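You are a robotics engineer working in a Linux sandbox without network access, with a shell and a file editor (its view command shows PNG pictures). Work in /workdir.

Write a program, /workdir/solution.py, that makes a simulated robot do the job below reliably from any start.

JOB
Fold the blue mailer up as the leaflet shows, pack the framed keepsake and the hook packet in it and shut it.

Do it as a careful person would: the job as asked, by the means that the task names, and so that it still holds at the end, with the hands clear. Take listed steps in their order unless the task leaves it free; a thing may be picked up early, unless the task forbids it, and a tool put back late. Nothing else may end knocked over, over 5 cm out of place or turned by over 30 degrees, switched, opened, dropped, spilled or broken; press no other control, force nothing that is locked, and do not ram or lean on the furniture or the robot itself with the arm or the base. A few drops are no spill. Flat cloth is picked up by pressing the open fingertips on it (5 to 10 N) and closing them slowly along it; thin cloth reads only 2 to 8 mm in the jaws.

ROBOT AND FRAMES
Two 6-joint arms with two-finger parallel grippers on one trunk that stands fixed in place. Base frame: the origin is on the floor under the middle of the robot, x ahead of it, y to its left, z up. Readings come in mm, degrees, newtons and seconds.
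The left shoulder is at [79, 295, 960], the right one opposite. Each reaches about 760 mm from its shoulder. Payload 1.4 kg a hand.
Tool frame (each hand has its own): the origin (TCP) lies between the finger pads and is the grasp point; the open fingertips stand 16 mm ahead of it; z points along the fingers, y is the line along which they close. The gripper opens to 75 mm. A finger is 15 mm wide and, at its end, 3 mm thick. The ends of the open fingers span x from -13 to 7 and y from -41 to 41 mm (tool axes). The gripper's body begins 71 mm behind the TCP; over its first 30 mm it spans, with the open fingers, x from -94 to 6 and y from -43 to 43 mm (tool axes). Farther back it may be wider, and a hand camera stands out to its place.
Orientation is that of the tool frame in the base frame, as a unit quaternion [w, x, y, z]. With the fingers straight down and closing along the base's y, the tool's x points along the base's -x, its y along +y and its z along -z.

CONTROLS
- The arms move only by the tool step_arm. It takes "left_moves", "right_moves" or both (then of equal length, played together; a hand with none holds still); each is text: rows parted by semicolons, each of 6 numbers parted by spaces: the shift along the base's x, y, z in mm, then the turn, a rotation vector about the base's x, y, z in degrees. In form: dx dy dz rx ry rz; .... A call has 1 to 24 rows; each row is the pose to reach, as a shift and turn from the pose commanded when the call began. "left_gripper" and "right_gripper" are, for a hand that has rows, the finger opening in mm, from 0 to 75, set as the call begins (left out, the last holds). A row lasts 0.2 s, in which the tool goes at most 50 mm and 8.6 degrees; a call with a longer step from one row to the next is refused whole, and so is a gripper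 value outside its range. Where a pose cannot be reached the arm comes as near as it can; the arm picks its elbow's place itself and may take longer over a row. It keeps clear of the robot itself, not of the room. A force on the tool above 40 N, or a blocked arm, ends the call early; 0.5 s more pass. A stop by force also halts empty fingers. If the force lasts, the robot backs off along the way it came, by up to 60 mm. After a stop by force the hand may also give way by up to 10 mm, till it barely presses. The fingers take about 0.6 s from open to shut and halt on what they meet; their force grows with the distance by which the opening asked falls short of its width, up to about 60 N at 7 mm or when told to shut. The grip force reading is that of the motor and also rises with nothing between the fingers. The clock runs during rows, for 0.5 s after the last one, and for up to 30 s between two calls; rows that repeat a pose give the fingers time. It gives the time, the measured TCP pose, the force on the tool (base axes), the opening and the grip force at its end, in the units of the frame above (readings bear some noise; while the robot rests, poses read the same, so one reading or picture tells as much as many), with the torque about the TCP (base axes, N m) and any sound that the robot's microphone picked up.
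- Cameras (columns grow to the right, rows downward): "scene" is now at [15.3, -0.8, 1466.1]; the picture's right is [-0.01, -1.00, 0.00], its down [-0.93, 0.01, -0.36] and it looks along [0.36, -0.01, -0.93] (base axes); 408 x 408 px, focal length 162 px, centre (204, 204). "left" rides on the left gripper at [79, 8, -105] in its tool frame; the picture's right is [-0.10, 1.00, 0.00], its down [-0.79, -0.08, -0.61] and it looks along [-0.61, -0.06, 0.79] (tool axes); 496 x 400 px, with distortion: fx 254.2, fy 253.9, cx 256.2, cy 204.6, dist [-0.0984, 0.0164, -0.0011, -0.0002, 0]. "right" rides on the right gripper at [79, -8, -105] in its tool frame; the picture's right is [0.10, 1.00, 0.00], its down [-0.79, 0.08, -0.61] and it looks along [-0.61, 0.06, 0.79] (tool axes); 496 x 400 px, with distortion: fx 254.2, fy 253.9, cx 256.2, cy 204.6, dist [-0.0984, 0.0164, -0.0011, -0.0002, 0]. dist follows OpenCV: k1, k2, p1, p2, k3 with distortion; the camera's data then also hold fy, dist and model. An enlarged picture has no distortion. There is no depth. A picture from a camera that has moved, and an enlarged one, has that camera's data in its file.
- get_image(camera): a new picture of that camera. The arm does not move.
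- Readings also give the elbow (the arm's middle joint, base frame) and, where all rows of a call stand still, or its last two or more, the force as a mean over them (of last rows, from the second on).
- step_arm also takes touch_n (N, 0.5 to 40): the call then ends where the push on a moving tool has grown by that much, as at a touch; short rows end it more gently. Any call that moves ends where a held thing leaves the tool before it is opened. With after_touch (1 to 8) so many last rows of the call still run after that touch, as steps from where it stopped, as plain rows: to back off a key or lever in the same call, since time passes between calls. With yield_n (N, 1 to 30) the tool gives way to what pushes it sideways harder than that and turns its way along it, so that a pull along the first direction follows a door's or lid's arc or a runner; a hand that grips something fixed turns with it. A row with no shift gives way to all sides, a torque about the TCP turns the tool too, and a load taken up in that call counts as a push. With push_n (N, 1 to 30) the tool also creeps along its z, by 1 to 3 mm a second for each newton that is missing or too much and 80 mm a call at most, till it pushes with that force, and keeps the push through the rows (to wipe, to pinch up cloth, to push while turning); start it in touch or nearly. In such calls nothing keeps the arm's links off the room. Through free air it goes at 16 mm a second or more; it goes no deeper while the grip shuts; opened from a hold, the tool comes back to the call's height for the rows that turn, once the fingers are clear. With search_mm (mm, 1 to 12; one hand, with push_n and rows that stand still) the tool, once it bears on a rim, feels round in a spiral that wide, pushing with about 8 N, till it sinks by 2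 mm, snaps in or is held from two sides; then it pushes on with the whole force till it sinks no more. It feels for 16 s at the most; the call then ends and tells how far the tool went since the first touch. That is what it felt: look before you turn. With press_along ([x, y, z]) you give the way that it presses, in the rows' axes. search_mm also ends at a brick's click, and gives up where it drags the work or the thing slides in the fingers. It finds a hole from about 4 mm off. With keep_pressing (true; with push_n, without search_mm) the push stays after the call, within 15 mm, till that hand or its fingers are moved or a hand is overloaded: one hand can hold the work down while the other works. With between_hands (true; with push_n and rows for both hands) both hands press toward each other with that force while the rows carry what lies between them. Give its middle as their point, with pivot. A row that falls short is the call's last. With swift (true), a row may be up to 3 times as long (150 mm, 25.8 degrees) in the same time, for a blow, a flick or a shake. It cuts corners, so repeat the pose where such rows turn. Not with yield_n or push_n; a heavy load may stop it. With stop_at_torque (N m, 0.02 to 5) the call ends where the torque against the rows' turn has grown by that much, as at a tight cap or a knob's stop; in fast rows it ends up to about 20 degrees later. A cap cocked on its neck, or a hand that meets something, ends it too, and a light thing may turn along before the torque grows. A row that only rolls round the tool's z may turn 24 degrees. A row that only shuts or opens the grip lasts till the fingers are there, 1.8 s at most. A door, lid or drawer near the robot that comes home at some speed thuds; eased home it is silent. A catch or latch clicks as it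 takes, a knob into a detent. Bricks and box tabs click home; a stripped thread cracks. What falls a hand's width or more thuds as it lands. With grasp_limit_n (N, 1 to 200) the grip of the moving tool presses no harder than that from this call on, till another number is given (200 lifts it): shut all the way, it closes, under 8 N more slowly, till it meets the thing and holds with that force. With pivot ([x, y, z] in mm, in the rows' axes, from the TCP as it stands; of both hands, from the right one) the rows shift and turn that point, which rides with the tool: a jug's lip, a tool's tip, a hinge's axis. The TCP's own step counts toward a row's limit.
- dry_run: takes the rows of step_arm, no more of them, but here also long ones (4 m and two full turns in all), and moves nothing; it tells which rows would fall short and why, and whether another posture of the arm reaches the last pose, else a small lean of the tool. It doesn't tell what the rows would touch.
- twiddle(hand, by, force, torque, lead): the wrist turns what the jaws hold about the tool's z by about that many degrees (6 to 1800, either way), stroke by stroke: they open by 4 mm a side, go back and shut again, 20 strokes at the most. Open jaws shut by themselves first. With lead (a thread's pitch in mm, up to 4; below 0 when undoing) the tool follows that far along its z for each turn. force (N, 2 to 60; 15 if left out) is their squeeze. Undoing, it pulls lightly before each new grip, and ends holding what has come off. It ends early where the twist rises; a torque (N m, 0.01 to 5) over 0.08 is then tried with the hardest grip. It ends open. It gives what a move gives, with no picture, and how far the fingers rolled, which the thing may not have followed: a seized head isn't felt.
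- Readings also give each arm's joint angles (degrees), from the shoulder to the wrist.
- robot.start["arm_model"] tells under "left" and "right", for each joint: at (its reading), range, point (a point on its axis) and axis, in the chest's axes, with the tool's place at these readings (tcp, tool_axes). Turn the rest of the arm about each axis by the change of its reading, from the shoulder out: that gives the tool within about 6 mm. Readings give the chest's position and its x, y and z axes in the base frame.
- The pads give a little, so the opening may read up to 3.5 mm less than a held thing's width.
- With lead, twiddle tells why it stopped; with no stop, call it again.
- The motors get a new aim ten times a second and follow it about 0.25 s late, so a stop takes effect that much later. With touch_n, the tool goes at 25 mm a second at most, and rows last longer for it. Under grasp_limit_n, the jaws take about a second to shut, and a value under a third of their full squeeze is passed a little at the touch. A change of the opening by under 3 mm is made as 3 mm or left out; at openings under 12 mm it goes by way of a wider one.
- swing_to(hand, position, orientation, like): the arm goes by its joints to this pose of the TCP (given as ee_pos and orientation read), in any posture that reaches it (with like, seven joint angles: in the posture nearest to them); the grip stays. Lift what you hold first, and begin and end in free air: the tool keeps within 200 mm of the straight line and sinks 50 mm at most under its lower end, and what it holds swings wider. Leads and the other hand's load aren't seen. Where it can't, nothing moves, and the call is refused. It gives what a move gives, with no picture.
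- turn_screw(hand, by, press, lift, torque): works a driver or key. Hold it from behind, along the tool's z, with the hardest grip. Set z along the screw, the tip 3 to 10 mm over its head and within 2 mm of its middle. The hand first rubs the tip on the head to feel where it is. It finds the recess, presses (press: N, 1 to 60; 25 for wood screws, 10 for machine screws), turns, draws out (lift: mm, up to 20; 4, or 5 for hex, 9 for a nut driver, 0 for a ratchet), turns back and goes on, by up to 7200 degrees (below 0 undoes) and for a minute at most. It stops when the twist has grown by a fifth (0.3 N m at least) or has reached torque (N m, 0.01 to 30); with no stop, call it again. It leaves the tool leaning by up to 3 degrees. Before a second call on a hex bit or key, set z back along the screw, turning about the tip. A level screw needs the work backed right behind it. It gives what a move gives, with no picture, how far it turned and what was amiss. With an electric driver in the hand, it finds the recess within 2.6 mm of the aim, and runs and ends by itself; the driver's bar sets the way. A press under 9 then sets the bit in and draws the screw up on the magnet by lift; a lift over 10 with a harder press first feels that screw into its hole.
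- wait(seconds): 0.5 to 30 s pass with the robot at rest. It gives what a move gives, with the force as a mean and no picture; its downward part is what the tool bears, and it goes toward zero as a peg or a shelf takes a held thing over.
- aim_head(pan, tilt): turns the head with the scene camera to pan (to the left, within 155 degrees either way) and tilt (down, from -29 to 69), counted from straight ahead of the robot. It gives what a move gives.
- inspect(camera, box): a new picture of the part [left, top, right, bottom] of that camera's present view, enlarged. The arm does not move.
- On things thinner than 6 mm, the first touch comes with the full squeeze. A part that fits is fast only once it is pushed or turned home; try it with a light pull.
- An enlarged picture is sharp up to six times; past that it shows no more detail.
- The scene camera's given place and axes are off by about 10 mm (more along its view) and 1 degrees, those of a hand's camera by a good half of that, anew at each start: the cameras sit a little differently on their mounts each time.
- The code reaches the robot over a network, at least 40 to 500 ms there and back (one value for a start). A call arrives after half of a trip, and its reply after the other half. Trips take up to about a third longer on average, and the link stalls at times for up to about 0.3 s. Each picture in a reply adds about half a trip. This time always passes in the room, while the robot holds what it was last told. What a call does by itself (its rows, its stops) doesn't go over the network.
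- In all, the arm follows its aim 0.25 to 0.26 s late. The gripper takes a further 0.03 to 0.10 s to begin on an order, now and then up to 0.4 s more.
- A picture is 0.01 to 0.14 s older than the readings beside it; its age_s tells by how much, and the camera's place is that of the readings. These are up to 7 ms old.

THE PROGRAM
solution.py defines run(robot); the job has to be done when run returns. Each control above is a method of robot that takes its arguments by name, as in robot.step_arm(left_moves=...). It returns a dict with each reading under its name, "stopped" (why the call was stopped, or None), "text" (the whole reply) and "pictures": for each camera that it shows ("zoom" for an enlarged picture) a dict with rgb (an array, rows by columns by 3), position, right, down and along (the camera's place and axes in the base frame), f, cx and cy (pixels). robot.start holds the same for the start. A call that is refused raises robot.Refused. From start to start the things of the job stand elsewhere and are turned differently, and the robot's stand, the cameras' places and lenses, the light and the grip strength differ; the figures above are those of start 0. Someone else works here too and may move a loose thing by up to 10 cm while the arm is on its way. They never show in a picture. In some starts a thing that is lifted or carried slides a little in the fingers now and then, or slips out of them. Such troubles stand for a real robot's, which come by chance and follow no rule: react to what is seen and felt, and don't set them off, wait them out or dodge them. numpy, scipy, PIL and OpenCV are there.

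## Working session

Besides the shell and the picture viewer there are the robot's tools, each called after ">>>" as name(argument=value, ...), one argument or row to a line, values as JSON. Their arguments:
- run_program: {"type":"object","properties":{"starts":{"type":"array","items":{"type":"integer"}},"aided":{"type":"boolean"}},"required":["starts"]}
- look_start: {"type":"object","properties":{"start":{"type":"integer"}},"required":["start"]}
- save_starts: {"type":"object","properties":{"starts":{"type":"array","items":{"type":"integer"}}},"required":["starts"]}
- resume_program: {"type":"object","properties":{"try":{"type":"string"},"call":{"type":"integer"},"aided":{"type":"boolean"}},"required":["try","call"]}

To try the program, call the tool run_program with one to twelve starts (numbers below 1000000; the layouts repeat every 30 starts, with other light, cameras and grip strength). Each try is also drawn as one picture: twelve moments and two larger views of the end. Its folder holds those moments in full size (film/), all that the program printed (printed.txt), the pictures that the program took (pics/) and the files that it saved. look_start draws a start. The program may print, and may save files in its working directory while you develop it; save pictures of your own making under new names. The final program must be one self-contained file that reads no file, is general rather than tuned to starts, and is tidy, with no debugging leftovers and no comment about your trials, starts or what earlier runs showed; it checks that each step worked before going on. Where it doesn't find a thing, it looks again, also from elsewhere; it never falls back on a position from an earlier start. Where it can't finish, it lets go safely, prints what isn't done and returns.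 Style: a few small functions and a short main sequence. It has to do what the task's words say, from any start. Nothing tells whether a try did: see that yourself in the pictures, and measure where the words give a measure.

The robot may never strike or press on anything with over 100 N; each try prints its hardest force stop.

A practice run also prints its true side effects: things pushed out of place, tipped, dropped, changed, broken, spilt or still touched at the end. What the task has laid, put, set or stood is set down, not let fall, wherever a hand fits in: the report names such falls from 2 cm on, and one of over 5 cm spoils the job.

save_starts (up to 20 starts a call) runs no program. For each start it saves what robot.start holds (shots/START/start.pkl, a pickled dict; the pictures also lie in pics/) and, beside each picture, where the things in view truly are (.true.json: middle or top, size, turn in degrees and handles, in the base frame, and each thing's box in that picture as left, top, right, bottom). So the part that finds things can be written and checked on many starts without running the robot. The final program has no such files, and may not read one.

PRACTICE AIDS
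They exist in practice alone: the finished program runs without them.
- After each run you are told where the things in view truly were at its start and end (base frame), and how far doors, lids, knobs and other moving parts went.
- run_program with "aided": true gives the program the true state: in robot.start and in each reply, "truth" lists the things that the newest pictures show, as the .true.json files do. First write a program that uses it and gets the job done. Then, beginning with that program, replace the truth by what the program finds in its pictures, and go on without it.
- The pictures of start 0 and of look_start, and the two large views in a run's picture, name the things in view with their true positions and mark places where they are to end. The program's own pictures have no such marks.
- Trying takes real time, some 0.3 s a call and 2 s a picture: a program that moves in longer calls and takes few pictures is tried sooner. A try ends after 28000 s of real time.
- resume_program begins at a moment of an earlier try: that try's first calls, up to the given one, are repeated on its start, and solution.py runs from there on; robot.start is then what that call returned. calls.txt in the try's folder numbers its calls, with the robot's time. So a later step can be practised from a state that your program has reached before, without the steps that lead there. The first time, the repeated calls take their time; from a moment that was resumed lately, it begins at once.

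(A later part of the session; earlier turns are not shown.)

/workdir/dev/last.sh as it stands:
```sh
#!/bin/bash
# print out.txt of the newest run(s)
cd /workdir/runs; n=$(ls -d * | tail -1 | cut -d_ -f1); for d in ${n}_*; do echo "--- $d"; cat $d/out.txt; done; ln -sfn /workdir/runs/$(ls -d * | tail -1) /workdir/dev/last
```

>>> resume_program(
  try="009_start6",
  call=64,
  aided=true,
)

```text
start 6: the program ran to its end; ended at 127 s after 18 calls; force stops 0; side effects: mailer is still touched; picture: runs/015_start6/film.png
truly, at the start (base frame, mm): blue mailer middle [372.0, 51.0, 741.0], turned -91.0 degrees; framed keepsake middle [372.0, -333.0, 754.0], turned 138.0 degrees; blue mailer inside top [376.0, 51.0, 743.0], turned -91.0 degrees; hook packet middle [447.0, -260.0, 754.0], turned 129.0 degrees; goods board middle [404.0, -302.0, 743.0], turned 134.0 degrees; blue mailer right inner wall middle [369.0, -150.0, 741.0], turned to 0.0 degrees (shut 90.0, open 0.0); blue mailer front wall middle [280.0, 52.0, 741.0], turned to 0.0 degrees (shut 90.0, open 0.0); blue mailer right wall top middle [370.0, -117.0, 741.0], turned to 0.0 degrees (shut 90.0, open 0.0); blue mailer left front ear middle [283.0, 179.0, 741.0], turned to -0.0 degrees (shut 90.0, open 0.0); blue mailer right outer wall middle [370.0, -83.0, 741.0], turned to 0.0 degrees (shut 90.0, open 0.0); blue mailer right front ear middle [280.0, -75.0, 741.0], turned to -0.0 degrees (shut 90.0, open 0.0); blue mailer left outer wall middle [373.0, 185.0, 741.0], turned to 0.0 degrees (shut 90.0, open 0.0); blue mailer right back ear middle [461.0, -78.0, 741.0], turned to 0.0 degrees (shut 90.0, open 0.0); blue mailer left wall top middle [374.0, 219.0, 741.0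], turned to 0.0 degrees (shut 90.0, open 0.0); blue mailer back wall middle [464.0, 50.0, 741.0], turned to -0.0 degrees (shut 90.0, open 0.0); blue mailer left inner wall middle [374.0, 252.0, 741.0], turned to 0.0 degrees (shut 90.0, open 0.0)
truly, at the end (base frame, mm): blue mailer middle [372.0, 51.0, 741.0], turned -91.0 degrees; framed keepsake middle [372.0, -333.0, 754.0], turned 138.0 degrees; blue mailer inside top [376.0, 51.0, 743.0], turned -91.0 degrees; blue mailer front wall middle [280.0, 52.0, 742.0], turned to 0.0 degrees (shut 90.0, open 0.0); blue mailer left inner wall middle [374.0, 251.0, 748.0], turned to -1.5 degrees (shut 90.0, open 0.0); blue mailer back wall middle [464.0, 50.0, 741.0], turned to 0.0 degrees (shut 90.0, open 0.0); blue mailer left wall top middle [374.0, 218.0, 742.0], turned to 11.9 degrees (shut 90.0, open 0.0); blue mailer left outer wall middle [374.0, 185.0, 742.0], turned to 0.1 degrees (shut 90.0, open 0.0); blue mailer left front ear middle [283.0, 179.0, 742.0], turned to 0.0 degrees (shut 90.0, open 0.0); blue mailer right outer wall middle [370.0, -83.0, 742.0], turned to 0.0 degrees (shut 90.0, open 0.0); blue mailer left back ear middle [464.0, 177.0, 742.0], turned to 0.0 degrees (shut 90.0, open 0.0); blue mailer right front ear middle [280.0, -76.0, 742.0], turned to 0.0 degrees (shut 90.0, open 0.0); blue mailer right wall top middle [370.0, -117.0, 742.0], turned to -0.0 degrees (shut 90.0, open 0.0); blue mailer lid middle [554.0, 48.0, 741.0], turned to -0.0 degrees (shut 90.0, open 0.0); blue mailer right inner wall middle [370.0, -150.0, 742.0], turned to -0.0 degrees (shut 90.0, open 0.0); blue mailer left lid wing middle [557.0, 163.0, 741.0], turned to 0.0 degrees (shut 90.0, open 0.0)
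truly, parts that move: blue mailer right inner wall turns from 90 (shut) to 0 (open) degrees: 0 at the start, 0 to 0 on the way, -0 at the end; blue mailer front wall turns from 90 (shut) to 0 (open) degrees: 0 at the start, 0 to 0 on the way, 0 at the end; blue mailer right wall top turns from 90 (shut) to 0 (open) degrees: 0 at the start, 0 to 0 on the way, -0 at the end; blue mailer left front ear turns from 90 (shut) to 0 (open) degrees: -0 at the start, -0 to -0 on the way, 0 at the end; blue mailer right outer wall turns from 90 (shut) to 0 (open) degrees: 0 at the start, 0 to 0 on the way, 0 at the end; blue mailer right front ear turns from 90 (shut) to 0 (open) degrees: -0 at the start, -0 to -0 on the way, 0 at the end; blue mailer left outer wall turns from 90 (shut) to 0 (open) degrees: 0 at the start, 0 to 9.6 on the way, 0.1 at the end; blue mailer right back ear turns from 90 (shut) to 0 (open) degrees: 0 at the start, 0 to 0 on the way, 0 at the end
```

```bash
/workdir/dev/last.sh
```

```text
--- 015_start6
#66 press | d(2 -4 -1)  | l [ -3.1 231.9   1.9] e[-3.1  1.7 -0.7] F[1 0 5] o30 | r [-7.2 13.8  2.7] e[-7.2 -6.2 -0.3] F[-6 -4 25] o74
#67 edge | d(2 -4 -1)  | l [ -1.8 210.5   3.1] e[-1.8 -4.8  0.5] F[6 7 2] o31
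#68 (230, 10) | d(2 -4 -1) lo=3 lr=2 li=2 | l [ -2.4 210.   13.8] e[-2.4 -5.2  1.2] F[-1  5 -2] o31
#69 (228, 20) | d(2 -4 -1) lo=4 lr=5 li=5 | l [ -2.3 208.6  23.5] e[-2.3 -4.6  0.9] F[ 0  6 -3] o31
#70 (225, 30) | d(2 -4 -1) lo=6 lr=8 li=8 | l [ -2.4 205.7  33.7] e[-2.4 -4.5  1. ] F[ 0  6 -2] o31
#71 (221, 40) | d(2 -4 -1) lo=8 lr=12 li=11 | l [ -2.3 201.7  44.3] e[-2.3 -4.5  1.7] F[ 0  6 -3] o31
#72 (214, 50) | d(2 -4 -1) lo=8 lr=20 li=15 | l [ -2.6 193.3  56.2] e[-2.6 -5.9  3.6] F[ 0  6 -2] o31
#73 (205, 60) | d(2 -4 -1) lo=10 lr=29 li=15 | l [ -2.5 186.   65.6] e[-2.5 -4.2  3. ] F[ 0  5 -2] o30
#74 (193, 70) | d(2 -4 -1) lr=12 li=-2 | l [ -2.3 161.9  75.2] e[ -2.3 -16.4   2.6] F[ 0  1 -3] o30
#75 (180, 76) | d(2 -4 -1) lr=12 li=-2 | l [ -0.9 148.1  81.4] e[ -0.9 -17.2   2.8] F[ 0  2 -4] o30
#76 (165, 80) | d(2 -4 -1) lr=12 li=-2 | l [  0.  132.   86.2] e[  0.  -18.2   3.6] F[ 0  0 -3] o30
#77 (150, 82) | d(2 -4 -1) lr=12 li=-2 | l [  3.7 115.9  89.2] e[  3.7 -19.3   4.6] F[-5  2  0] o30
#79 rel | d(2 -4 -1) lr=12 li=-2
#80 2s | d(2 -4 -1) lr=12 li=-2
== checkpoint side call 82 t 127.4
real 41 s
```

```bash
cd /workdir/dev; ls; cat mk.sh last.sh; cat p0.py p1.py
```

```text
base.py
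cal.py
cal2.py
cal3.py
dev.py
e1.py
e2.py
e3.py
e4.py
e5.py
e6.py
e7.py
e8.py
fr.py
kin.py
last
last.sh
lib.py
mk.sh
model.py
mont.py
p0.py
p1.py
p2.py
p3.py
#!/bin/bash
cd /workdir/dev; cat p[0-9].py dev.py "$@" > ../solution.py; python3 -m py_compile ../solution.py
#!/bin/bash
# print out.txt of the newest run(s)
cd /workdir/runs; n=$(ls -d * | tail -1 | cut -d_ -f1); for d in ${n}_*; do echo "--- $d"; cat $d/out.txt; done; ln -sfn /workdir/runs/$(ls -d * | tail -1) /workdir/dev/last
"""Fold the blue roll-end mailer, pack the keepsake and the hook packet, and shut the lid.

Lengths are in mm, angles in degrees, forces in N.  The mailer's own frame has its origin on the table under the middle
of the floor panel, u (x) toward the lid and v (y) to the left.
"""
import cv2
import numpy as np
from scipy import ndimage
from scipy.optimize import least_squares
from scipy.spatial.transform import Rotation

TABLE = 740.0
SIDES = {'left': 1, 'right': -1}
DOWN = np.diag([-1.0, 1.0, -1.0])
TIP = np.array([-1.0, 0.0, 16.0])


class GiveUp(Exception):
    """A step could not be completed."""


# ---------------------------------------------------------------- geometry

def rot(x=0.0, y=0.0, z=0.0):
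    return cv2.Rodrigues(np.radians(np.array([x, y, z], float)))[0]


def turn_of(R):
    return Rotation.from_matrix(R).as_rotvec(degrees=True)


def pose(R=np.eye(3), p=(0, 0, 0)):
    T = np.eye(4)
    T[:3, :3], T[:3, 3] = R, p
    return T


def apply(T, points):
    return np.asarray(points, float) @ T[:3, :3].T + T[:3, 3]


def inv(T):
    return pose(T[:3, :3].T, -T[:3, :3].T @ T[:3, 3])


def about(point, axis, angle):
    R = rot(*np.multiply(axis, angle))
    return pose(R, point - R @ point)


def flat_pose(x, y, yaw):
    return pose(rot(z=yaw), (x, y, TABLE))


def nudge(x):
    """A small pose change from three shifts and three turns."""
    return pose(rot(*x[3:6]), x[:3])


def square(R):
    U, _, V = np.linalg.svd(R)
    return U @ V


def unit(v):
    return np.asarray(v, float) / np.linalg.norm(v)


def sind(a):
    return np.sin(np.radians(a))


def cosd(a):
    return np.cos(np.radians(a))


def between(A, B, t):
    """The tool pose a share t of the way from A to B, with the fingertips on a straight line."""
    R = rot(*turn_of(B[:3, :3] @ A[:3, :3].T) * t) @ A[:3, :3]
    return pose(R, (1 - t) * apply(A, TIP) + t * apply(B, TIP) - R @ TIP)


def gap(A, B):
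    """Distance of the fingertips and angle between two tool poses."""
    return np.linalg.norm(apply(A, TIP) - apply(B, TIP)), np.linalg.norm(turn_of(A[:3, :3] @ B[:3, :3].T))


def read_pose(reading, side):
    w, x, y, z = reading[side + '_orientation']
    return pose(Rotation.from_quat([x, y, z, w]).as_matrix(), reading[side + '_ee_pos'])


# ---------------------------------------------------------------- arms

JOINTS = [0, 1, 3, 4, 5, 6]
LINK_KG = np.array([0, 1.47, 0.98, 0.47, 0.4, 0.7])
SAG = np.array([0, 0.075, 0.05, 0.2, 0.15, 0])            # degrees per N m of weight
PLAY = np.array([0, 0, 0, 0.12, 0.08, 0.2])               # degrees, taken up by the weight
STIFFNESS = np.array([1.4, 1.4, 1.4, 0.19, 0.19, 0.19])   # N m per degree
FRICTION = np.array([0.25, 1.1, 0.8, 0.65, 0.65, 0.8])    # degrees by which a moving joint trails


class Arm:
    """Kinematics of one arm: as the motors report it, and as calibrated."""

    def __init__(self, start, side):
        model = start['arm_model'][side]
        chest = pose(square(np.array(start['chest axes']).T), start['chest position'])
        self.side = side
        self.zero = np.array(model['at'])[JOINTS]
        self.low, self.high = np.array(model['range'])[JOINTS].T
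        self.points = apply(chest, np.array(model['point'])[JOINTS])
        self.axes = np.array([chest[:3, :3] @ unit(model['axis'][j]) for j in JOINTS])
        self.tool = chest @ pose(square(np.array(model['tool_axes']).T), model['tcp'])
        self.offset, self.stand, self.mount = np.zeros(6), np.eye(4), np.eye(4)
        self.friction, self.heading = FRICTION.copy(), np.zeros(6)
        self.q, self.command, self.goal, self.push = self.zero, self.tool, self.tool, np.zeros(3)
        self.opening = start[side + '_opening']

    def chain(self, q):
        """Nominal tool pose, and a point on and the direction of each joint axis."""
        T, points, axes = np.eye(4), [], []
        for point, axis, angle in zip(self.points, self.axes, q - self.zero):
            points.append(apply(T, point))
            axes.append(T[:3, :3] @ axis)
            T = T @ about(point, axis, angle)
        return T @ self.tool, np.array(points), np.array(axes)

    def sag(self, q):
        T, p, axes = self.chain(q)
        centres = np.array([p[0], (p[1] + p[2]) / 2, (p[2] + p[3]) / 2, p[4], p[5], apply(T, (-40, 0, -85))])
        lever = np.array([LINK_KG[j:] @ (centres[j:] - p[j]) for j in range(6)])
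        torque = (axes * np.cross(lever, (0, 0, -9.81e-3))).sum(1)
        return SAG * torque + PLAY * np.tanh(torque / [0.03, 0.03, 0.03, 0.03, 0.03, 0.002])

    def true(self, q=None):
        q = self.q if q is None else q
        return self.stand @ self.chain(q + self.offset + self.sag(q))[0]

    def jacobian(self, q):
        """Nominal tool pose; fingertip shift (mm) and tool turn (degrees) per degree of each joint."""
        T, points, axes = self.chain(q)
        return T, np.vstack([np.radians(np.cross(axes, apply(T, TIP) - points)).T, axes.T])

    def nominal_joints(self, T, q, shift=0.0, margin=0.0):
        """Joint angles for a pose.  Out of reach, the fingertips keep their place and the orientation gives way."""
        low, high = self.low + margin, self.high - margin
        low[2] += 3 * margin
        weight = np.array([1, 1, 1, 0.15, 0.15, 0.15])
        q = np.clip(q, low, high)
        for _ in range(60):
            A, J = self.jacobian(q + shift)
            error = weight * np.r_[apply(T, TIP) - apply(A, TIP), turn_of(T[:3, :3] @ A[:3, :3].T)]
            J = weight[:, None] * J
            for _ in range(3):
                step = np.linalg.solve(J.T @ J + (2e-4 + 3e-3 * np.linalg.norm(error)) * np.eye(6), J.T @ error)
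                stuck = ((q <= low) & (step < 0)) | ((q >= high) & (step > 0))
                if not stuck.any():
                    break
                J[:, stuck] = 0
            size = np.abs(step).max()
            q = np.clip(q + step * min(1, 15 / (size + 1e-9)), low, high)
            if size < 0.01:
                break
        return q

    def joints_for(self, T, q=None):
        """Motor angles that put the true tool at T."""
        q = self.q if q is None else q
        for _ in range(2):
            q = self.nominal_joints(inv(self.stand) @ T, q, self.offset + self.sag(q), margin=3.0)
        return q

    def update(self, reading):
        self.q = self.nominal_joints(read_pose(reading, self.side), np.array(reading[self.side + '_joint angles'])[JOINTS])
        self.opening = reading[self.side + '_opening']

    def commands(self, path, push):
        """Poses to command so that the soft, sticky joints follow the path, pushing with a force at the fingertips."""
        q, last, out = self.q, self.q, []
        for T, force in zip(path, push):
            q = self.joints_for(T, q)
            give = np.degrees(self.jacobian(q)[1][:3].T @ force) / 1000 / STIFFNESS
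            change = q + give - last
            moving = np.abs(change) > 0.08
            self.heading = np.where(moving, np.sign(change), self.heading)
            last = np.where(moving, q + give, last)
            out.append(self.chain(np.clip(q + give + self.heading * self.friction, self.low + 0.3, self.high - 0.3))[0])
        return out


class Rig:
    """The robot: both arms, the cameras and what is known of the mailer."""

    def __init__(self, robot):
        self.robot = robot
        self.reading = robot.start
        self.arms = {side: Arm(robot.start, side) for side in SIDES}
        self.head_fix = np.eye(4)
        self.head_view = robot.start['pictures']['scene']
        self.box = None
        self.angles = {}

    def call(self, name, **arguments):
        reply = getattr(self.robot, name)(**arguments)
        if 'left_ee_pos' in reply:
            self.reading = reply
            for arm in self.arms.values():
                arm.update(reply)
        return reply

    def send(self, commands, **options):
        """Play commanded poses, split into rows of a length that is allowed."""
        rows = {side: [] for side in commands}
        last = {side: self.arms[side].command for side in commands}
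        for step in zip(*commands.values()):
            step = dict(zip(commands, step))
            sizes = [max(np.linalg.norm(T[:3, 3] - last[s][:3, 3]) / 44, gap(T, last[s])[1] / 8) for s, T in step.items()]
            count = int(max(sizes)) + 1
            for side, T in step.items():
                rows[side] += [between(last[side], T, (i + 1) / count) for i in range(count)]
            last = step
        for first in range(0, len(rows[side]), 24):
            for side, poses in rows.items():
                arm, poses = self.arms[side], poses[first:first + 24]
                moves = [np.r_[T[:3, 3] - arm.command[:3, 3], turn_of(T[:3, :3] @ arm.command[:3, :3].T)] for T in poses]
                options[side + '_moves'] = '; '.join(' '.join('%.3f' % x for x in move) for move in moves)
                arm.command = poses[-1]
            reply = self.call('step_arm', **options)
            if reply['stopped'] or 'out of reach' in reply['text']:
                for side in rows:
                    self.resync(side)
                return False
        return True

    def resync(self, side):
        """Make the place where a hand has come to rest its commanded pose."""
        arm = self.arms[side]
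        arm.command, arm.goal = read_pose(self.reading, side), arm.true()
        try:
            self.call('swing_to', hand=side, position=self.reading[side + '_ee_pos'],
                      orientation=self.reading[side + '_orientation'], like=self.reading[side + '_joint angles'])
        except self.robot.Refused:
            pass

    def move(self, left=None, right=None, pace=20, grip=None, push=None, hold=0, **options):
        """Take one or both tools through true poses, by at most `pace` mm a row.

        grip and push map a side to its finger opening and to the force that it is to exert.
        """
        ways = {side: way if isinstance(way, list) else [way]
                for side, way in (('left', left), ('right', right)) if way is not None}
        for side, opening in (grip or {}).items():
            options[side + '_gripper'] = opening
            ways.setdefault(side, [self.arms[side].goal])
        legs = max(len(way) for way in ways.values())
        ways = {side: [self.arms[side].goal] + way + way[-1:] * (legs - len(way)) for side, way in ways.items()}
        counts = [int(max(max(d / pace, a / pace * 5) for d, a in (gap(w[i], w[i + 1]) for w in ways.values()))) + 1
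                  for i in range(legs)]
        commands = {}
        for side, way in ways.items():
            arm = self.arms[side]
            path = [between(way[i], way[i + 1], (k + 1) / n) for i, n in enumerate(counts) for k in range(n)]
            force = np.array((push or {}).get(side, np.zeros(3)), float)
            commands[side] = arm.commands(path, [force] * len(path))
            commands[side] += commands[side][-1:] * hold
            arm.goal, arm.push = way[-1], force
        return self.send(commands, **options)

    def swing(self, pace=7, **targets):
        """Go to joint angles in free air."""
        count = int(max(np.abs(q - self.arms[side].q).max() for side, q in targets.items()) / pace) + 1
        commands = {}
        for side, q in targets.items():
            arm = self.arms[side]
            arm.heading = np.sign(q - arm.q)
            commands[side] = [arm.chain(arm.q + (q - arm.q) * (i + 1) / count + arm.heading * arm.friction)[0]
                              for i in range(count)]
            arm.goal = arm.true(q)
        return self.send(commands)
```

```bash
cd /workdir/dev; cat p2.py p3.py dev.py e8.py
```

```text
# ---------------------------------------------------------------- the mailer

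CARD = 2.8


def mirrored(half):
    """Close an outline given for the left half of the blank."""
    return half + [(u, -v) for u, v in reversed(half)]


def blank_panels():
    """name -> (parent panel, point on the crease, crease axis, outline in the flat blank)."""
    notch = [(-121.5 + 10.5 * cosd(a), 10.5 * sind(a)) for a in (15, 45, 90)]
    corner = [(276.5 + 20 * sind(a), 67 + 20 * cosd(a)) for a in (0, 30, 60, 90)]
    panels = {'floor': (None, (0, 0), (0, 0), mirrored([(-61.5, 103.2), (61.5, 103.2)])),
              'front': ('floor', (-61.5, 0), (0, 1), mirrored(notch + [(-121.5, 100), (-61.5, 100)])),
              'back': ('floor', (61.5, 0), (0, -1), mirrored([(61.5, 100), (122.5, 100)])),
              'lid': ('back', (122.5, 0), (0, -1), mirrored([(122.5, 92), (242.5, 92)])),
              'tuck': ('lid', (242.5, 0), (0, -1), mirrored([(242.5, 87)] + corner))}
    ear = [(64, 100), (64, 152), (68.5, 157), (103.5, 157), (118, 131), (119.5, 100)]
    wing = [(124.5, 92), (126, 101), (134, 114), (147, 126), (175, 143.5), (217, 143.5), (235.5, 92)]
    paired = {'front ear': ('front', 100, [(-u, v) for u, v in ear]),
              'back ear': ('back', 100, ear),
              'outer': ('floor', 103.2, [(-62, 103.2), (-62, 164.3), (62, 164.3), (62, 103.2)]),
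              'rim': ('outer', 164.3, [(-58, 164.3), (-58, 171), (58, 171), (58, 164.3)]),
              'inner': ('rim', 171, [(-58, 171), (-55, 229.8), (55, 229.8), (58, 171)]),
              'wing': ('lid', 92, wing)}
    for side, s in SIDES.items():
        for name, (parent, at, outline) in paired.items():
            parent = f'{side} {parent}' if parent in paired else parent
            panels[f'{side} {name}'] = (parent, (0, s * at), (s, 0), [(u, s * v) for u, v in outline])
    return panels


PANELS = blank_panels()
SLOTS = [[(t * u, s * v) for u, v in ((19, 94.5), (45, 94.5), (45, 99), (19, 99))] for s in (1, -1) for t in (1, -1)]


def panel_frames(box, angles):
    """name -> transform from flat-blank coordinates (z = 0 in the middle of the card) to the base frame."""
    frames = {}
    for name, (parent, at, axis, _) in PANELS.items():
        if parent is None:
            frames[name] = box @ pose(p=(0, 0, CARD / 2))
        else:
            frames[name] = frames[parent] @ about(np.array([*at, 0.0]), (*axis, 0), angles.get(name, 0))
    return frames


def blank_mask(per_mm, reach=340, yaw=0):
    """The flat blank drawn from above, rows along x and columns along y, the floor panel in the middle."""
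    mask = np.zeros((int(2 * reach * per_mm),) * 2, np.uint8)
    for outline, value in [(panel[3], 1) for panel in PANELS.values()] + [(slot, 0) for slot in SLOTS]:
        points = (np.array(outline) @ rot(z=yaw)[:2, :2].T + reach) * per_mm
        cv2.fillPoly(mask, [np.round(points[:, ::-1] * 16).astype(np.int32)], value, shift=4)
    return mask


def outline_field():
    """A function that gives the signed distance of points from the flat blank's outline."""
    mask = blank_mask(4)
    field = ((ndimage.distance_transform_edt(1 - mask) - ndimage.distance_transform_edt(mask)) / 4 + 0.12).astype(np.float32)
    return lambda p: ndimage.map_coordinates(field, (p[:, :2].T + 340) * 4, order=1, mode='nearest', output=float)


# ---------------------------------------------------------------- cameras

class View:
    """A picture with its lens and the camera's pose."""

    def __init__(self, picture):
        self.rgb = picture['rgb']
        self.K = np.array([[picture['f'], 0, picture['cx']], [0, picture.get('fy', picture['f']), picture['cy']], [0, 0, 1]])
        self.dist = np.array(picture.get('dist', np.zeros(5)), float)
        self.pose = pose(square(np.array([picture['right'], picture['down'], picture['along']]).T), picture['position'])

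    def project(self, points, camera=None):
        """Pixel coordinates, with whole numbers at the middle of pixels."""
        p = apply(inv(self.pose if camera is None else camera), points)
        xy = p[..., :2] / np.maximum(p[..., 2:], 5)
        r2 = np.minimum((xy ** 2).sum(-1, keepdims=True), 3)
        xy = xy * (1 + self.dist[0] * r2 + self.dist[1] * r2 ** 2)
        return xy * self.K.diagonal()[:2] + self.K[:2, 2] - 0.5

    def rays(self, pixels):
        """Directions in the camera's own axes, of length one along its view."""
        xy = cv2.undistortPointsIter(np.reshape(np.add(pixels, 0.5), (-1, 1, 2)), self.K, self.dist * [1, 1, 0, 0, 0],
                                     None, None, (3, 30, 1e-9))
        return np.c_[xy.reshape(-1, 2), np.ones(len(xy))]

    def from_above(self, corner, size, per_mm, z):
        """The picture laid onto a level plane, rows along x and columns along y."""
        x, y = np.meshgrid(*(corner[i] + np.arange(int(size[i] * per_mm)) / per_mm for i in (0, 1)), indexing='ij')
        pixels = self.project(np.dstack([x, y, np.full_like(x, z)])).astype(np.float32)
        return cv2.remap(self.rgb, pixels, None, cv2.INTER_LINEAR)


def on_plane(camera, rays, z):
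    """Where rays meet the level plane at z, and how far that is along the view."""
    directions = rays @ camera[:3, :3].T
    depth = (z - camera[2, 3]) / np.minimum(directions[:, 2], -0.05)
    return camera[:3, 3] + depth[:, None] * directions, depth


def head_view(rig, around=None, radius=200):
    """A picture of the scene camera, enlarged round a point if one is given."""
    if around is None:
        rig.head_view = rig.call('get_image', camera='scene')['pictures']['scene']
        view = View(rig.head_view)
    else:
        whole = View(rig.head_view)
        half = np.clip(whole.K[0, 0] * radius / apply(inv(whole.pose), around)[2], 34, 200)
        x, y = np.clip(whole.project(around), half, whole.rgb.shape[0] - half)
        box = [int(round(c)) for c in (x - half, y - half, x + half, y + half)]
        view = View(rig.call('inspect', camera='scene', box=box)['pictures']['zoom'])
    view.pose = view.pose @ rig.head_fix
    return view


def hand_view(rig, side):
    """A picture of a hand's camera, posed by the calibrated arm."""
    arm = rig.arms[side]
    view = View(rig.call('get_image', camera=side)['pictures'][side])
    view.q, view.seat = arm.q, inv(read_pose(rig.reading, side)) @ view.pose
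    view.pose = arm.true() @ view.seat @ arm.mount
    return view


def blue_mask(rgb):
    smooth = cv2.GaussianBlur(rgb.astype(np.float32), (0, 0), 0.7)
    red, blue = smooth[..., 0], smooth[..., 2]
    return ((blue - red) / (blue + red + 10) > 0.22).astype(np.uint8)


def blank_edge(view):
    """Rays to the border of the largest blue patch, where it meets something lighter."""
    smooth = cv2.GaussianBlur(view.rgb.astype(np.float32), (0, 0), 0.7)
    count, labels, stats, _ = cv2.connectedComponentsWithStats(blue_mask(view.rgb))
    if count < 2:
        return np.zeros((0, 3))
    patch = (labels == 1 + np.argmax(stats[1:, 4])).astype(np.uint8)
    points = np.vstack([c[:, 0] for c in cv2.findContours(patch, cv2.RETR_LIST, cv2.CHAIN_APPROX_NONE)[0]])[::3]
    soft = cv2.GaussianBlur(patch.astype(np.float32), (0, 0), 2)
    normals = -np.dstack([cv2.Sobel(soft, -1, 1, 0), cv2.Sobel(soft, -1, 0, 1)])[points[:, 1], points[:, 0]]
    strength = np.linalg.norm(normals, axis=1)
    keep = (strength > 0.9) & (points > 6).all(1) & (points < np.array(patch.shape[::-1]) - 7).all(1)
    if not keep.any():
        return np.zeros((0, 3))
    points, normals = points[keep], normals[keep] / strength[keep, None]
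    steps = np.arange(-5, 6.01, 0.25)
    across = cv2.remap(smooth, (points[:, None] + steps[:, None] * normals[:, None]).astype(np.float32), None, cv2.INTER_LINEAR)
    blueness = across[..., 2] - across[..., 0]
    first = np.argmax(blueness < 0.5 * blueness[:, :4].mean(1, keepdims=True), axis=1)
    keep = (first > 4) & (across[:, -1, 0] > 1.8 * across[:, 0, 0])
    if not keep.any():
        return np.zeros((0, 3))
    return view.rays((points + (steps[first] - 0.125)[:, None] * normals)[keep])


def find_blank(rig):
    """Rough pose of the flat blank from the whole scene picture, or None."""
    corner, per_mm = np.array([-200, -800]), 0.2
    blue = blue_mask(head_view(rig).from_above(corner, (1400, 1700), per_mm, TABLE)).astype(np.float32)
    best = (0.7, None)
    for yaw in range(-180, 180, 3):
        mask = blank_mask(per_mm, yaw=yaw)
        ring = cv2.dilate(mask, np.ones((7, 7), np.uint8)) - mask
        _, score, _, (column, row) = cv2.minMaxLoc(cv2.matchTemplate(blue, mask - ring.astype(np.float32), cv2.TM_CCORR))
        if score / mask.sum() > best[0]:
            best = (score / mask.sum(), (*(corner + 340 + np.array([row, column]) / per_mm), yaw))
    return best[1]


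def finger_points(views):
    """Rays to the two open fingertips, which stay dark in all of a hand's pictures, with their places on the tool."""
    light = np.max([view.rgb.max(2) for view in views], axis=0).astype(np.float32)
    found = []
    for point in ((6.9, -38.6, 16), (6.9, 38.6, 16)):
        x, y = np.round(views[0].project(point, views[0].seat)).astype(int) - 35
        window = cv2.resize(light[y:y + 70, x:x + 70], None, fx=4, fy=4, interpolation=cv2.INTER_CUBIC)
        level = (np.percentile(window, 3) + np.percentile(window[:40], 30)) / 2
        _, labels, stats, _ = cv2.connectedComponentsWithStats((window < level).astype(np.uint8))
        finger = 1 + np.argmax(stats[1:, 4])
        top = stats[finger, 1]
        if 2 < top < 250:
            column = np.nonzero(labels[top + 8] == finger)[0].mean() + 0.5
            found.append((views[0].rays([x + column / 4 - 0.5, y + top / 4 - 0.5])[0], np.array(point)))
    return found


# ---------------------------------------------------------------- calibration

def park(rig, *sides):
    """Swing arms out of the scene camera's way."""
    rig.swing(**{side: np.array([-40.0, 10, 105, 60, 90, -20]) for side in sides or SIDES})


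def viewing_joints(arm, box, count=9):
    """Postures that show the blank to the hand's camera from well-spread directions, in a short order."""
    s, rng, found = SIDES[arm.side], np.random.default_rng(0), []
    for _ in range(1500):
        q = rng.uniform([-10, 5, 30, -40, 50, -70], [65, 75, 135, 70, 130, 100])
        T = arm.true(q)
        camera, along = apply(inv(box) @ T, (79, 0, -105)), (inv(box) @ T)[:3, :3] @ (-0.61, 0, 0.79)
        spot = camera - along * camera[2] / min(along[2], -0.01)
        if (820 < T[2, 3] < 910 and T[2, 2] < -0.5 and along[2] < -0.45 and 150 < camera[2] < 290 and s * T[1, 3] > -120
                and apply(inv(box), T[:3, 3])[0] < 190 and abs(spot[0] - 60) < 150 and abs(spot[1]) < 170):
            found.append(q)
    if len(found) < count:
        raise GiveUp(f'the {arm.side} hand cannot get a view of the mailer')
    found, chosen = np.array(found), [found[0]]
    while len(chosen) < count:
        chosen.append(found[np.argmax(np.min([np.linalg.norm((found - q) * [2, 2, 1, 1, 1.5, 0.7], axis=1) for q in chosen], 0))])
    order = [arm.q]
    while chosen:
        order.append(chosen.pop(int(np.argmin([np.abs(q - order[-1]).max() for q in chosen]))))
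    return order[1:]


def fit_calibration(rig, place, hand_views, scene_view):
    """Fit joint offsets, camera mounts and the blank's pose to the blank's outline.  Returns the share that fits."""
    distance = outline_field()
    edges = {view: blank_edge(view) for view in [scene_view] + sum(hand_views.values(), [])}
    bent = {view: view.q + rig.arms[side].sag(view.q) for side, views in hand_views.items() for view in views}
    fingers = {side: finger_points(views) for side, views in hand_views.items()}
    arm_spread = [1.0, 2, 2, 2.5, 2.5, 2.5] + [6, 6, 9, 0.6, 0.6, 0.6] + [1.5, 1.5, 0.7, 0.4, 0.4]
    spread = np.array([30, 30, 3] + [10, 10, 20, 1, 1, 1] + arm_spread * 2)

    def unpack(x):
        for arm, part in zip(rig.arms.values(), x[9:].reshape(2, -1)):
            arm.offset, arm.mount = part[:6], nudge(part[6:12])
            arm.stand = pose(p=part[12:15]) @ about(arm.points[0], (*part[15:], 0), 1)
        rig.box, rig.head_fix = flat_pose(*(place + x[:3])), nudge(x[3:9])

    def misfit(view, camera):
        points, depth = on_plane(inv(rig.box) @ camera, edges[view], CARD)
        return distance(points) / depth * view.K[0, 0]

    def residuals(x):
        unpack(x)
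        parts = [misfit(scene_view, scene_view.pose @ rig.head_fix)]
        for side, views in hand_views.items():
            arm = rig.arms[side]
            parts += [misfit(v, arm.stand @ arm.chain(bent[v] + arm.offset)[0] @ v.seat @ arm.mount) for v in views]
            for ray, point in fingers[side]:
                seen = apply(inv(views[0].seat @ arm.mount), point)
                parts.append(np.tile(254 * (seen / seen[2] - ray)[:2], 25))
        return np.concatenate(parts + [np.tile(x / spread, 9)])

    x = np.zeros(len(spread))
    for scale in (20, 6, 2, 1):
        fit = least_squares(residuals, x, loss='cauchy', f_scale=scale, x_scale=spread, max_nfev=12)
        x = fit.x
    unpack(x)
    return np.mean(np.abs(fit.fun) < 2)


def calibrate(rig):
    """Find the blank and, with it as the pattern, learn where the hands and cameras truly are."""
    for arm in rig.arms.values():
        arm.command = arm.goal = read_pose(rig.reading, arm.side)
    rig.move(grip={'left': 75, 'right': 75})
    park(rig)
    for pan, tilt in ((5, 62), (25, 55), (-20, 55), (5, 62)):
        rig.call('aim_head', pan=pan, tilt=tilt)
        rig.head_fix = np.eye(4)
        place = find_blank(rig)
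        if place is None:
            continue
        box, views = flat_pose(*place), {}
        for side, arm in rig.arms.items():
            views[side] = []
            for q in viewing_joints(arm, box):
                rig.swing(**{side: q})
                rig.call('wait', seconds=0.5)
                views[side].append(hand_view(rig, side))
            park(rig, side)
        if fit_calibration(rig, np.array(place), views, head_view(rig, apply(box, (80, 0, 0)), 300)) > 0.8:
            return
    raise GiveUp('the flat mailer was not found')


# ======== development aids
import pickle, sys, time, os
np.set_printoptions(precision=1, suppress=True, linewidth=170)
class Tee:
    def __init__(s): s.f = open('out.txt', 'w')
    def write(s, x): s.f.write(x); s.f.flush()
    def flush(s): pass
NAMES = {'front wall': 'front', 'back wall': 'back', 'lid': 'lid', 'tuck flap': 'tuck'}
for _s in SIDES:
    NAMES.update({f'{_s} {a}': f'{_s} {b}' for a, b in (('front ear', 'front ear'), ('back ear', 'back ear'), ('outer wall', 'outer'), ('wall top', 'rim'), ('inner wall', 'inner'), ('lid wing', 'wing'))})
SHORT = {n: {'front': 'F', 'back': 'B', 'lid': 'L', 'tuck': 'T'}.get(n) or ''.join(w[0] for w in n.split()) for n in NAMES.values()}
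class Dev:
    n = 0; true = {}; truebox = None; things = {}; log = []; fresh = set(); views = []
_call = Rig.call
def dcall(self, name, **kw):
    r = _call(self, name, **kw); Dev.n += 1
    if r.get('stopped'): print('   STOP', Dev.n, r['stopped'])
    elif name == 'step_arm':
        extra = [l for l in r['text'].split('\n') if l and not l.startswith(('t:', 'left_', 'right_', 'chest', 'head pan', 'left joints allow', 'right joints allow'))]
        if extra: print('   NOTE', Dev.n, ' | '.join(extra)[:250])
    if r.get('truth'):
        Dev.fresh = set(); A = []; Q = []
        for t in r['truth']:
            n = t['name'].replace('blue mailer ', ''); Dev.things[n] = t
            if n in NAMES:
                Dev.true[NAMES[n]] = t['now']; Dev.fresh.add(NAMES[n])
        m = Dev.things.get('blue mailer')
        if m: Dev.truebox = flat_pose(*m['centre'][:2], m['yaw'] + 90)
    Dev.log.append((Dev.n, name, kw, {k: v for k, v in r.items() if k != 'pictures'}, {s: (a.q.copy(), a.command.copy(), a.goal.copy()) for s, a in self.arms.items()}))
    return r
Rig.call = dcall
def place_of(T): return np.r_[T[:2, 3], np.degrees(np.arctan2(T[1, 0], T[0, 0]))]
def show(rig, tag='', *sides):
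    m = Dev.things.get('blue mailer')
    s = '#%d %s | ' % (Dev.n, tag)
    if m:
        d = place_of(inv(rig.box) @ Dev.truebox)
        if np.abs(d).max() > 1.5: s += 'd(%d %d %d) ' % tuple(np.round(d))
        if m['tilt'] or m['centre'][2] > 742: s += 'tilt %d z %d ' % (m['tilt'], m['centre'][2] - 741)
        s += ' '.join('%s=%d%s' % (SHORT[n], round(a), '' if n in Dev.fresh else '?') for n in PANELS for a in [Dev.true.get(n, 0)] if abs(a) >= 1.5)
    for h in sides:
        a = rig.arms[h]; Bi = inv(rig.box)
        s += ' | %s %s e%s F%s o%.0f' % (h[0], apply(Bi @ a.true(), TIP), apply(Bi @ a.true(), TIP) - apply(Bi @ a.goal, TIP), np.round(Bi[:3, :3] @ rig.reading[h + '_ft_force']).astype(int), a.opening)
    print(s)
def snap(rig, name, cam='scene', at=(30, 0, 30), radius=190):
    v = head_view(rig, apply(rig.box, at), radius) if cam == 'scene' else hand_view(rig, cam)
    cv2.imwrite(name + '.png', v.rgb[:, :, ::-1])
    pickle.dump((v.__dict__, rig.box, dict(Dev.true), Dev.truebox, {s: (a.true(), a.opening, a.q) for s, a in rig.arms.items()}), open(name + '.pkl', 'wb'))
    return v
def checkpoint(rig, name):
    rig.call('wait', seconds=0.5)
    st = {k: v for k, v in rig.__dict__.items() if k not in ('robot', 'arms', 'reading')}
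    pickle.dump((st, {s: a.__dict__ for s, a in rig.arms.items()}, Dev.n, Dev.true, Dev.things), open(f'ck_{name}.pkl', 'wb'))
    print('== checkpoint', name, 'call', Dev.n, 't', rig.reading['t'])
def restore(robot, path):
    st, arms, Dev.n, Dev.true, Dev.things = pickle.load(open('/workdir/runs/' + path, 'rb'))
    rig = Rig.__new__(Rig); rig.__dict__.update(st); rig.robot = robot; rig.reading = robot.start; rig.arms = {}
    for s, d in arms.items():
        a = Arm.__new__(Arm); a.__dict__.update(d); rig.arms[s] = a
    m = Dev.things.get('blue mailer')
    if m: Dev.truebox = flat_pose(*m['centre'][:2], m['yaw'] + 90)
    return rig
def run(robot):
    sys.stdout = Tee(); t = time.time()
    try: main(robot)
    except Exception:
        import traceback; traceback.print_exc(file=sys.stdout)
    finally:
        pickle.dump(Dev.log, open('log.pkl', 'wb')); print('real %.0f s' % (time.time() - t))
def tool(rig, p, R, at=TIP): return rig.box @ pose(R, np.asarray(p, float) - R @ np.asarray(at, float))
def main(robot):
    rig=restore(robot,'009_start6/ck_cal.pkl')
    RH=rot(x=15)@rot(z=90)@DOWN; RL=rot(x=-10)@DOWN
    P=lambda v,z,u=0:tool(rig,(u,v,z),RL,(-1,15,16))
    rig.move(right=[tool(rig,(0,20,150),RH),tool(rig,(0,20,15),RH)],left=[P(245,150),P(245,15)],grip={'left':30},pace=40)
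    rig.move(right=tool(rig,(0,20,3),RH),left=P(245,0),push={'right':(0,0,-20),'left':(0,0,-2)}); show(rig,'press','left','right')
    rig.move(left=P(230,0),push={'left':(0,-7,-3)},pace=5); show(rig,'edge','left')
    for v,z in ((230,10),(228,20),(225,30),(221,40),(214,50),(205,60),(193,70),(180,76),(165,80),(150,82)):
        rig.move(left=P(v,z),push={'left':(0,-7 if z<55 else -4,1)},pace=6); show(rig,(v,z),'left')
    snap(rig,'s0',at=(0,120,30))
    rig.move(left=P(250,85)); show(rig,'rel'); rig.call('wait',seconds=2); show(rig,'2s'); snap(rig,'s1',at=(0,120,30))
    checkpoint(rig,'side')
```

View /workdir/start0/pics/000_scene.png

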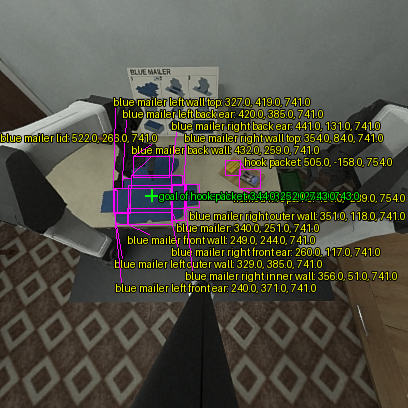

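```bash
cd /workdir; ls runs runs/015_start6 runs/015_start6/film; cat runs/015_start6/out.txt; ls /tmp/*.png | head -50; ls runs/001*/ runs/001*/pics
```

```text
runs:
003_start9
004_start9
005_start6
006_start24
007_start10
008_start10
008_start21
008_start6
009_start6
010_start6
011_start6
012_start6
013_start6
014_start6
015_start6

runs/015_start6:
calls.txt
ck_side.pkl
film
film.png
log.pkl
out.txt
pics
printed.txt
s0.pkl
s0.png
s1.pkl
s1.png
solution.py

runs/015_start6/film:
00_97s.png
01_97s.png
02_104s.png
03_104s.png
04_109s.png
05_109s.png
06_116s.png
07_116s.png
08_124s.png
09_124s.png
10_127s.png
11_127s.png
#66 press | d(2 -4 -1)  | l [ -3.1 231.9   1.9] e[-3.1  1.7 -0.7] F[1 0 5] o30 | r [-7.2 13.8  2.7] e[-7.2 -6.2 -0.3] F[-6 -4 25] o74
#67 edge | d(2 -4 -1)  | l [ -1.8 210.5   3.1] e[-1.8 -4.8  0.5] F[6 7 2] o31
#68 (230, 10) | d(2 -4 -1) lo=3 lr=2 li=2 | l [ -2.4 210.   13.8] e[-2.4 -5.2  1.2] F[-1  5 -2] o31
#69 (228, 20) | d(2 -4 -1) lo=4 lr=5 li=5 | l [ -2.3 208.6  23.5] e[-2.3 -4.6  0.9] F[ 0  6 -3] o31
#70 (225, 30) | d(2 -4 -1) lo=6 lr=8 li=8 | l [ -2.4 205.7  33.7] e[-2.4 -4.5  1. ] F[ 0  6 -2] o31
#71 (221, 40) | d(2 -4 -1) lo=8 lr=12 li=11 | l [ -2.3 201.7  44.3] e[-2.3 -4.5  1.7] F[ 0  6 -3] o31
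#72 (214, 50) | d(2 -4 -1) lo=8 lr=20 li=15 | l [ -2.6 193.3  56.2] e[-2.6 -5.9  3.6] F[ 0  6 -2] o31
#73 (205, 60) | d(2 -4 -1) lo=10 lr=29 li=15 | l [ -2.5 186.   65.6] e[-2.5 -4.2  3. ] F[ 0  5 -2] o30
#74 (193, 70) | d(2 -4 -1) lr=12 li=-2 | l [ -2.3 161.9  75.2] e[ -2.3 -16.4   2.6] F[ 0  1 -3] o30
#75 (180, 76) | d(2 -4 -1) lr=12 li=-2 | l [ -0.9 148.1  81.4] e[ -0.9 -17.2   2.8] F[ 0  2 -4] o30
#76 (165, 80) | d(2 -4 -1) lr=12 li=-2 | l [  0.  132.   86.2] e[  0.  -18.2   3.6] F[ 0  0 -3] o30
#77 (150, 82) | d(2 -4 -1) lr=12 li=-2 | l [  3.7 115.9  89.2] e[  3.7 -19.3   4.6] F[-5  2  0] o30
#79 rel | d(2 -4 -1) lr=12 li=-2
#80 2s | d(2 -4 -1) lr=12 li=-2
== checkpoint side call 82 t 127.4
real 41 s
/tmp/a.png
/tmp/b.png
/tmp/m.png
/tmp/m0.png
/tmp/m1.png
/tmp/m2.png
/tmp/n.png
/tmp/rect.pngls: cannot access 'runs/001*/': No such file or directory
ls: cannot access 'runs/001*/pics': No such file or directory
```

```bash
cd /workdir; ls runs/003_start9 runs/003_start9/pics runs/004_start9 runs/004_start9/pics | head -80; ls -la /workdir; ls runs/015_start6/pics
```

```text
runs/003_start9:
blank.png
calls.txt
film
film.png
goods.png
leaf.png
pics
printed.txt
s.png
solution.py

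runs/003_start9/pics:
000_left.json
000_left.png
000_right.json
000_right.png
000_scene.json
000_scene.png
001_scene.json
001_scene.png
002_zoom.json
002_zoom.png
003_zoom.json
003_zoom.png
004_zoom.json
004_zoom.png

runs/004_start9:
bl0.pkl
bl0.png
bl1.pkl
bl1.png
bl2.pkl
bl2.png
bl3.pkl
bl3.png
calls.txt
film
film.png
g0_0.pkl
g0_0.png
g0_75.pkl
g0_75.png
g1_0.pkl
g1_0.png
g1_75.pkl
g1_75.png
g2_0.pkl
g2_0.png
g2_75.pkl
g2_75.png
goods.pkl
goods.png
h0.pkl
h0.png
h0z.pkl
h0z.png
hg0.pkl
hg0.png
hg75.pkl
hg75.png
leaf.pkl
leaf.png
log.pkl
pics
printed.txt
solution.py

runs/004_start9/pics:
000_left.json
000_left.png
000_right.json
000_right.png
000_scene.json
000_scene.png
001_zoom.json
001_zoom.png
002_zoom.json
002_zoom.png
total 64
drwxr-xr-x  8 agent agent  4096 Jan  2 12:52 .
drwxr-xr-x 22 root  root   4096 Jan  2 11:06 ..
drwxr-xr-x  2 agent agent  4096 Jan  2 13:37 __pycache__
drwxr-xr-x  2 agent agent  4096 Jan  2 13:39 dev
drwxr-xr-x  2 agent agent  4096 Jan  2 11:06 pics
drwxr-xr-x 17 agent agent  4096 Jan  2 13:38 runs
drwxr-xr-x 32 agent agent  4096 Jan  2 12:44 shots
-rw-r--r--  1 agent agent 30893 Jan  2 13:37 solution.py
drwxr-xr-x  3 agent agent  4096 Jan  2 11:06 start0
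099_zoom.json
099_zoom.png
103_zoom.json
103_zoom.png
```

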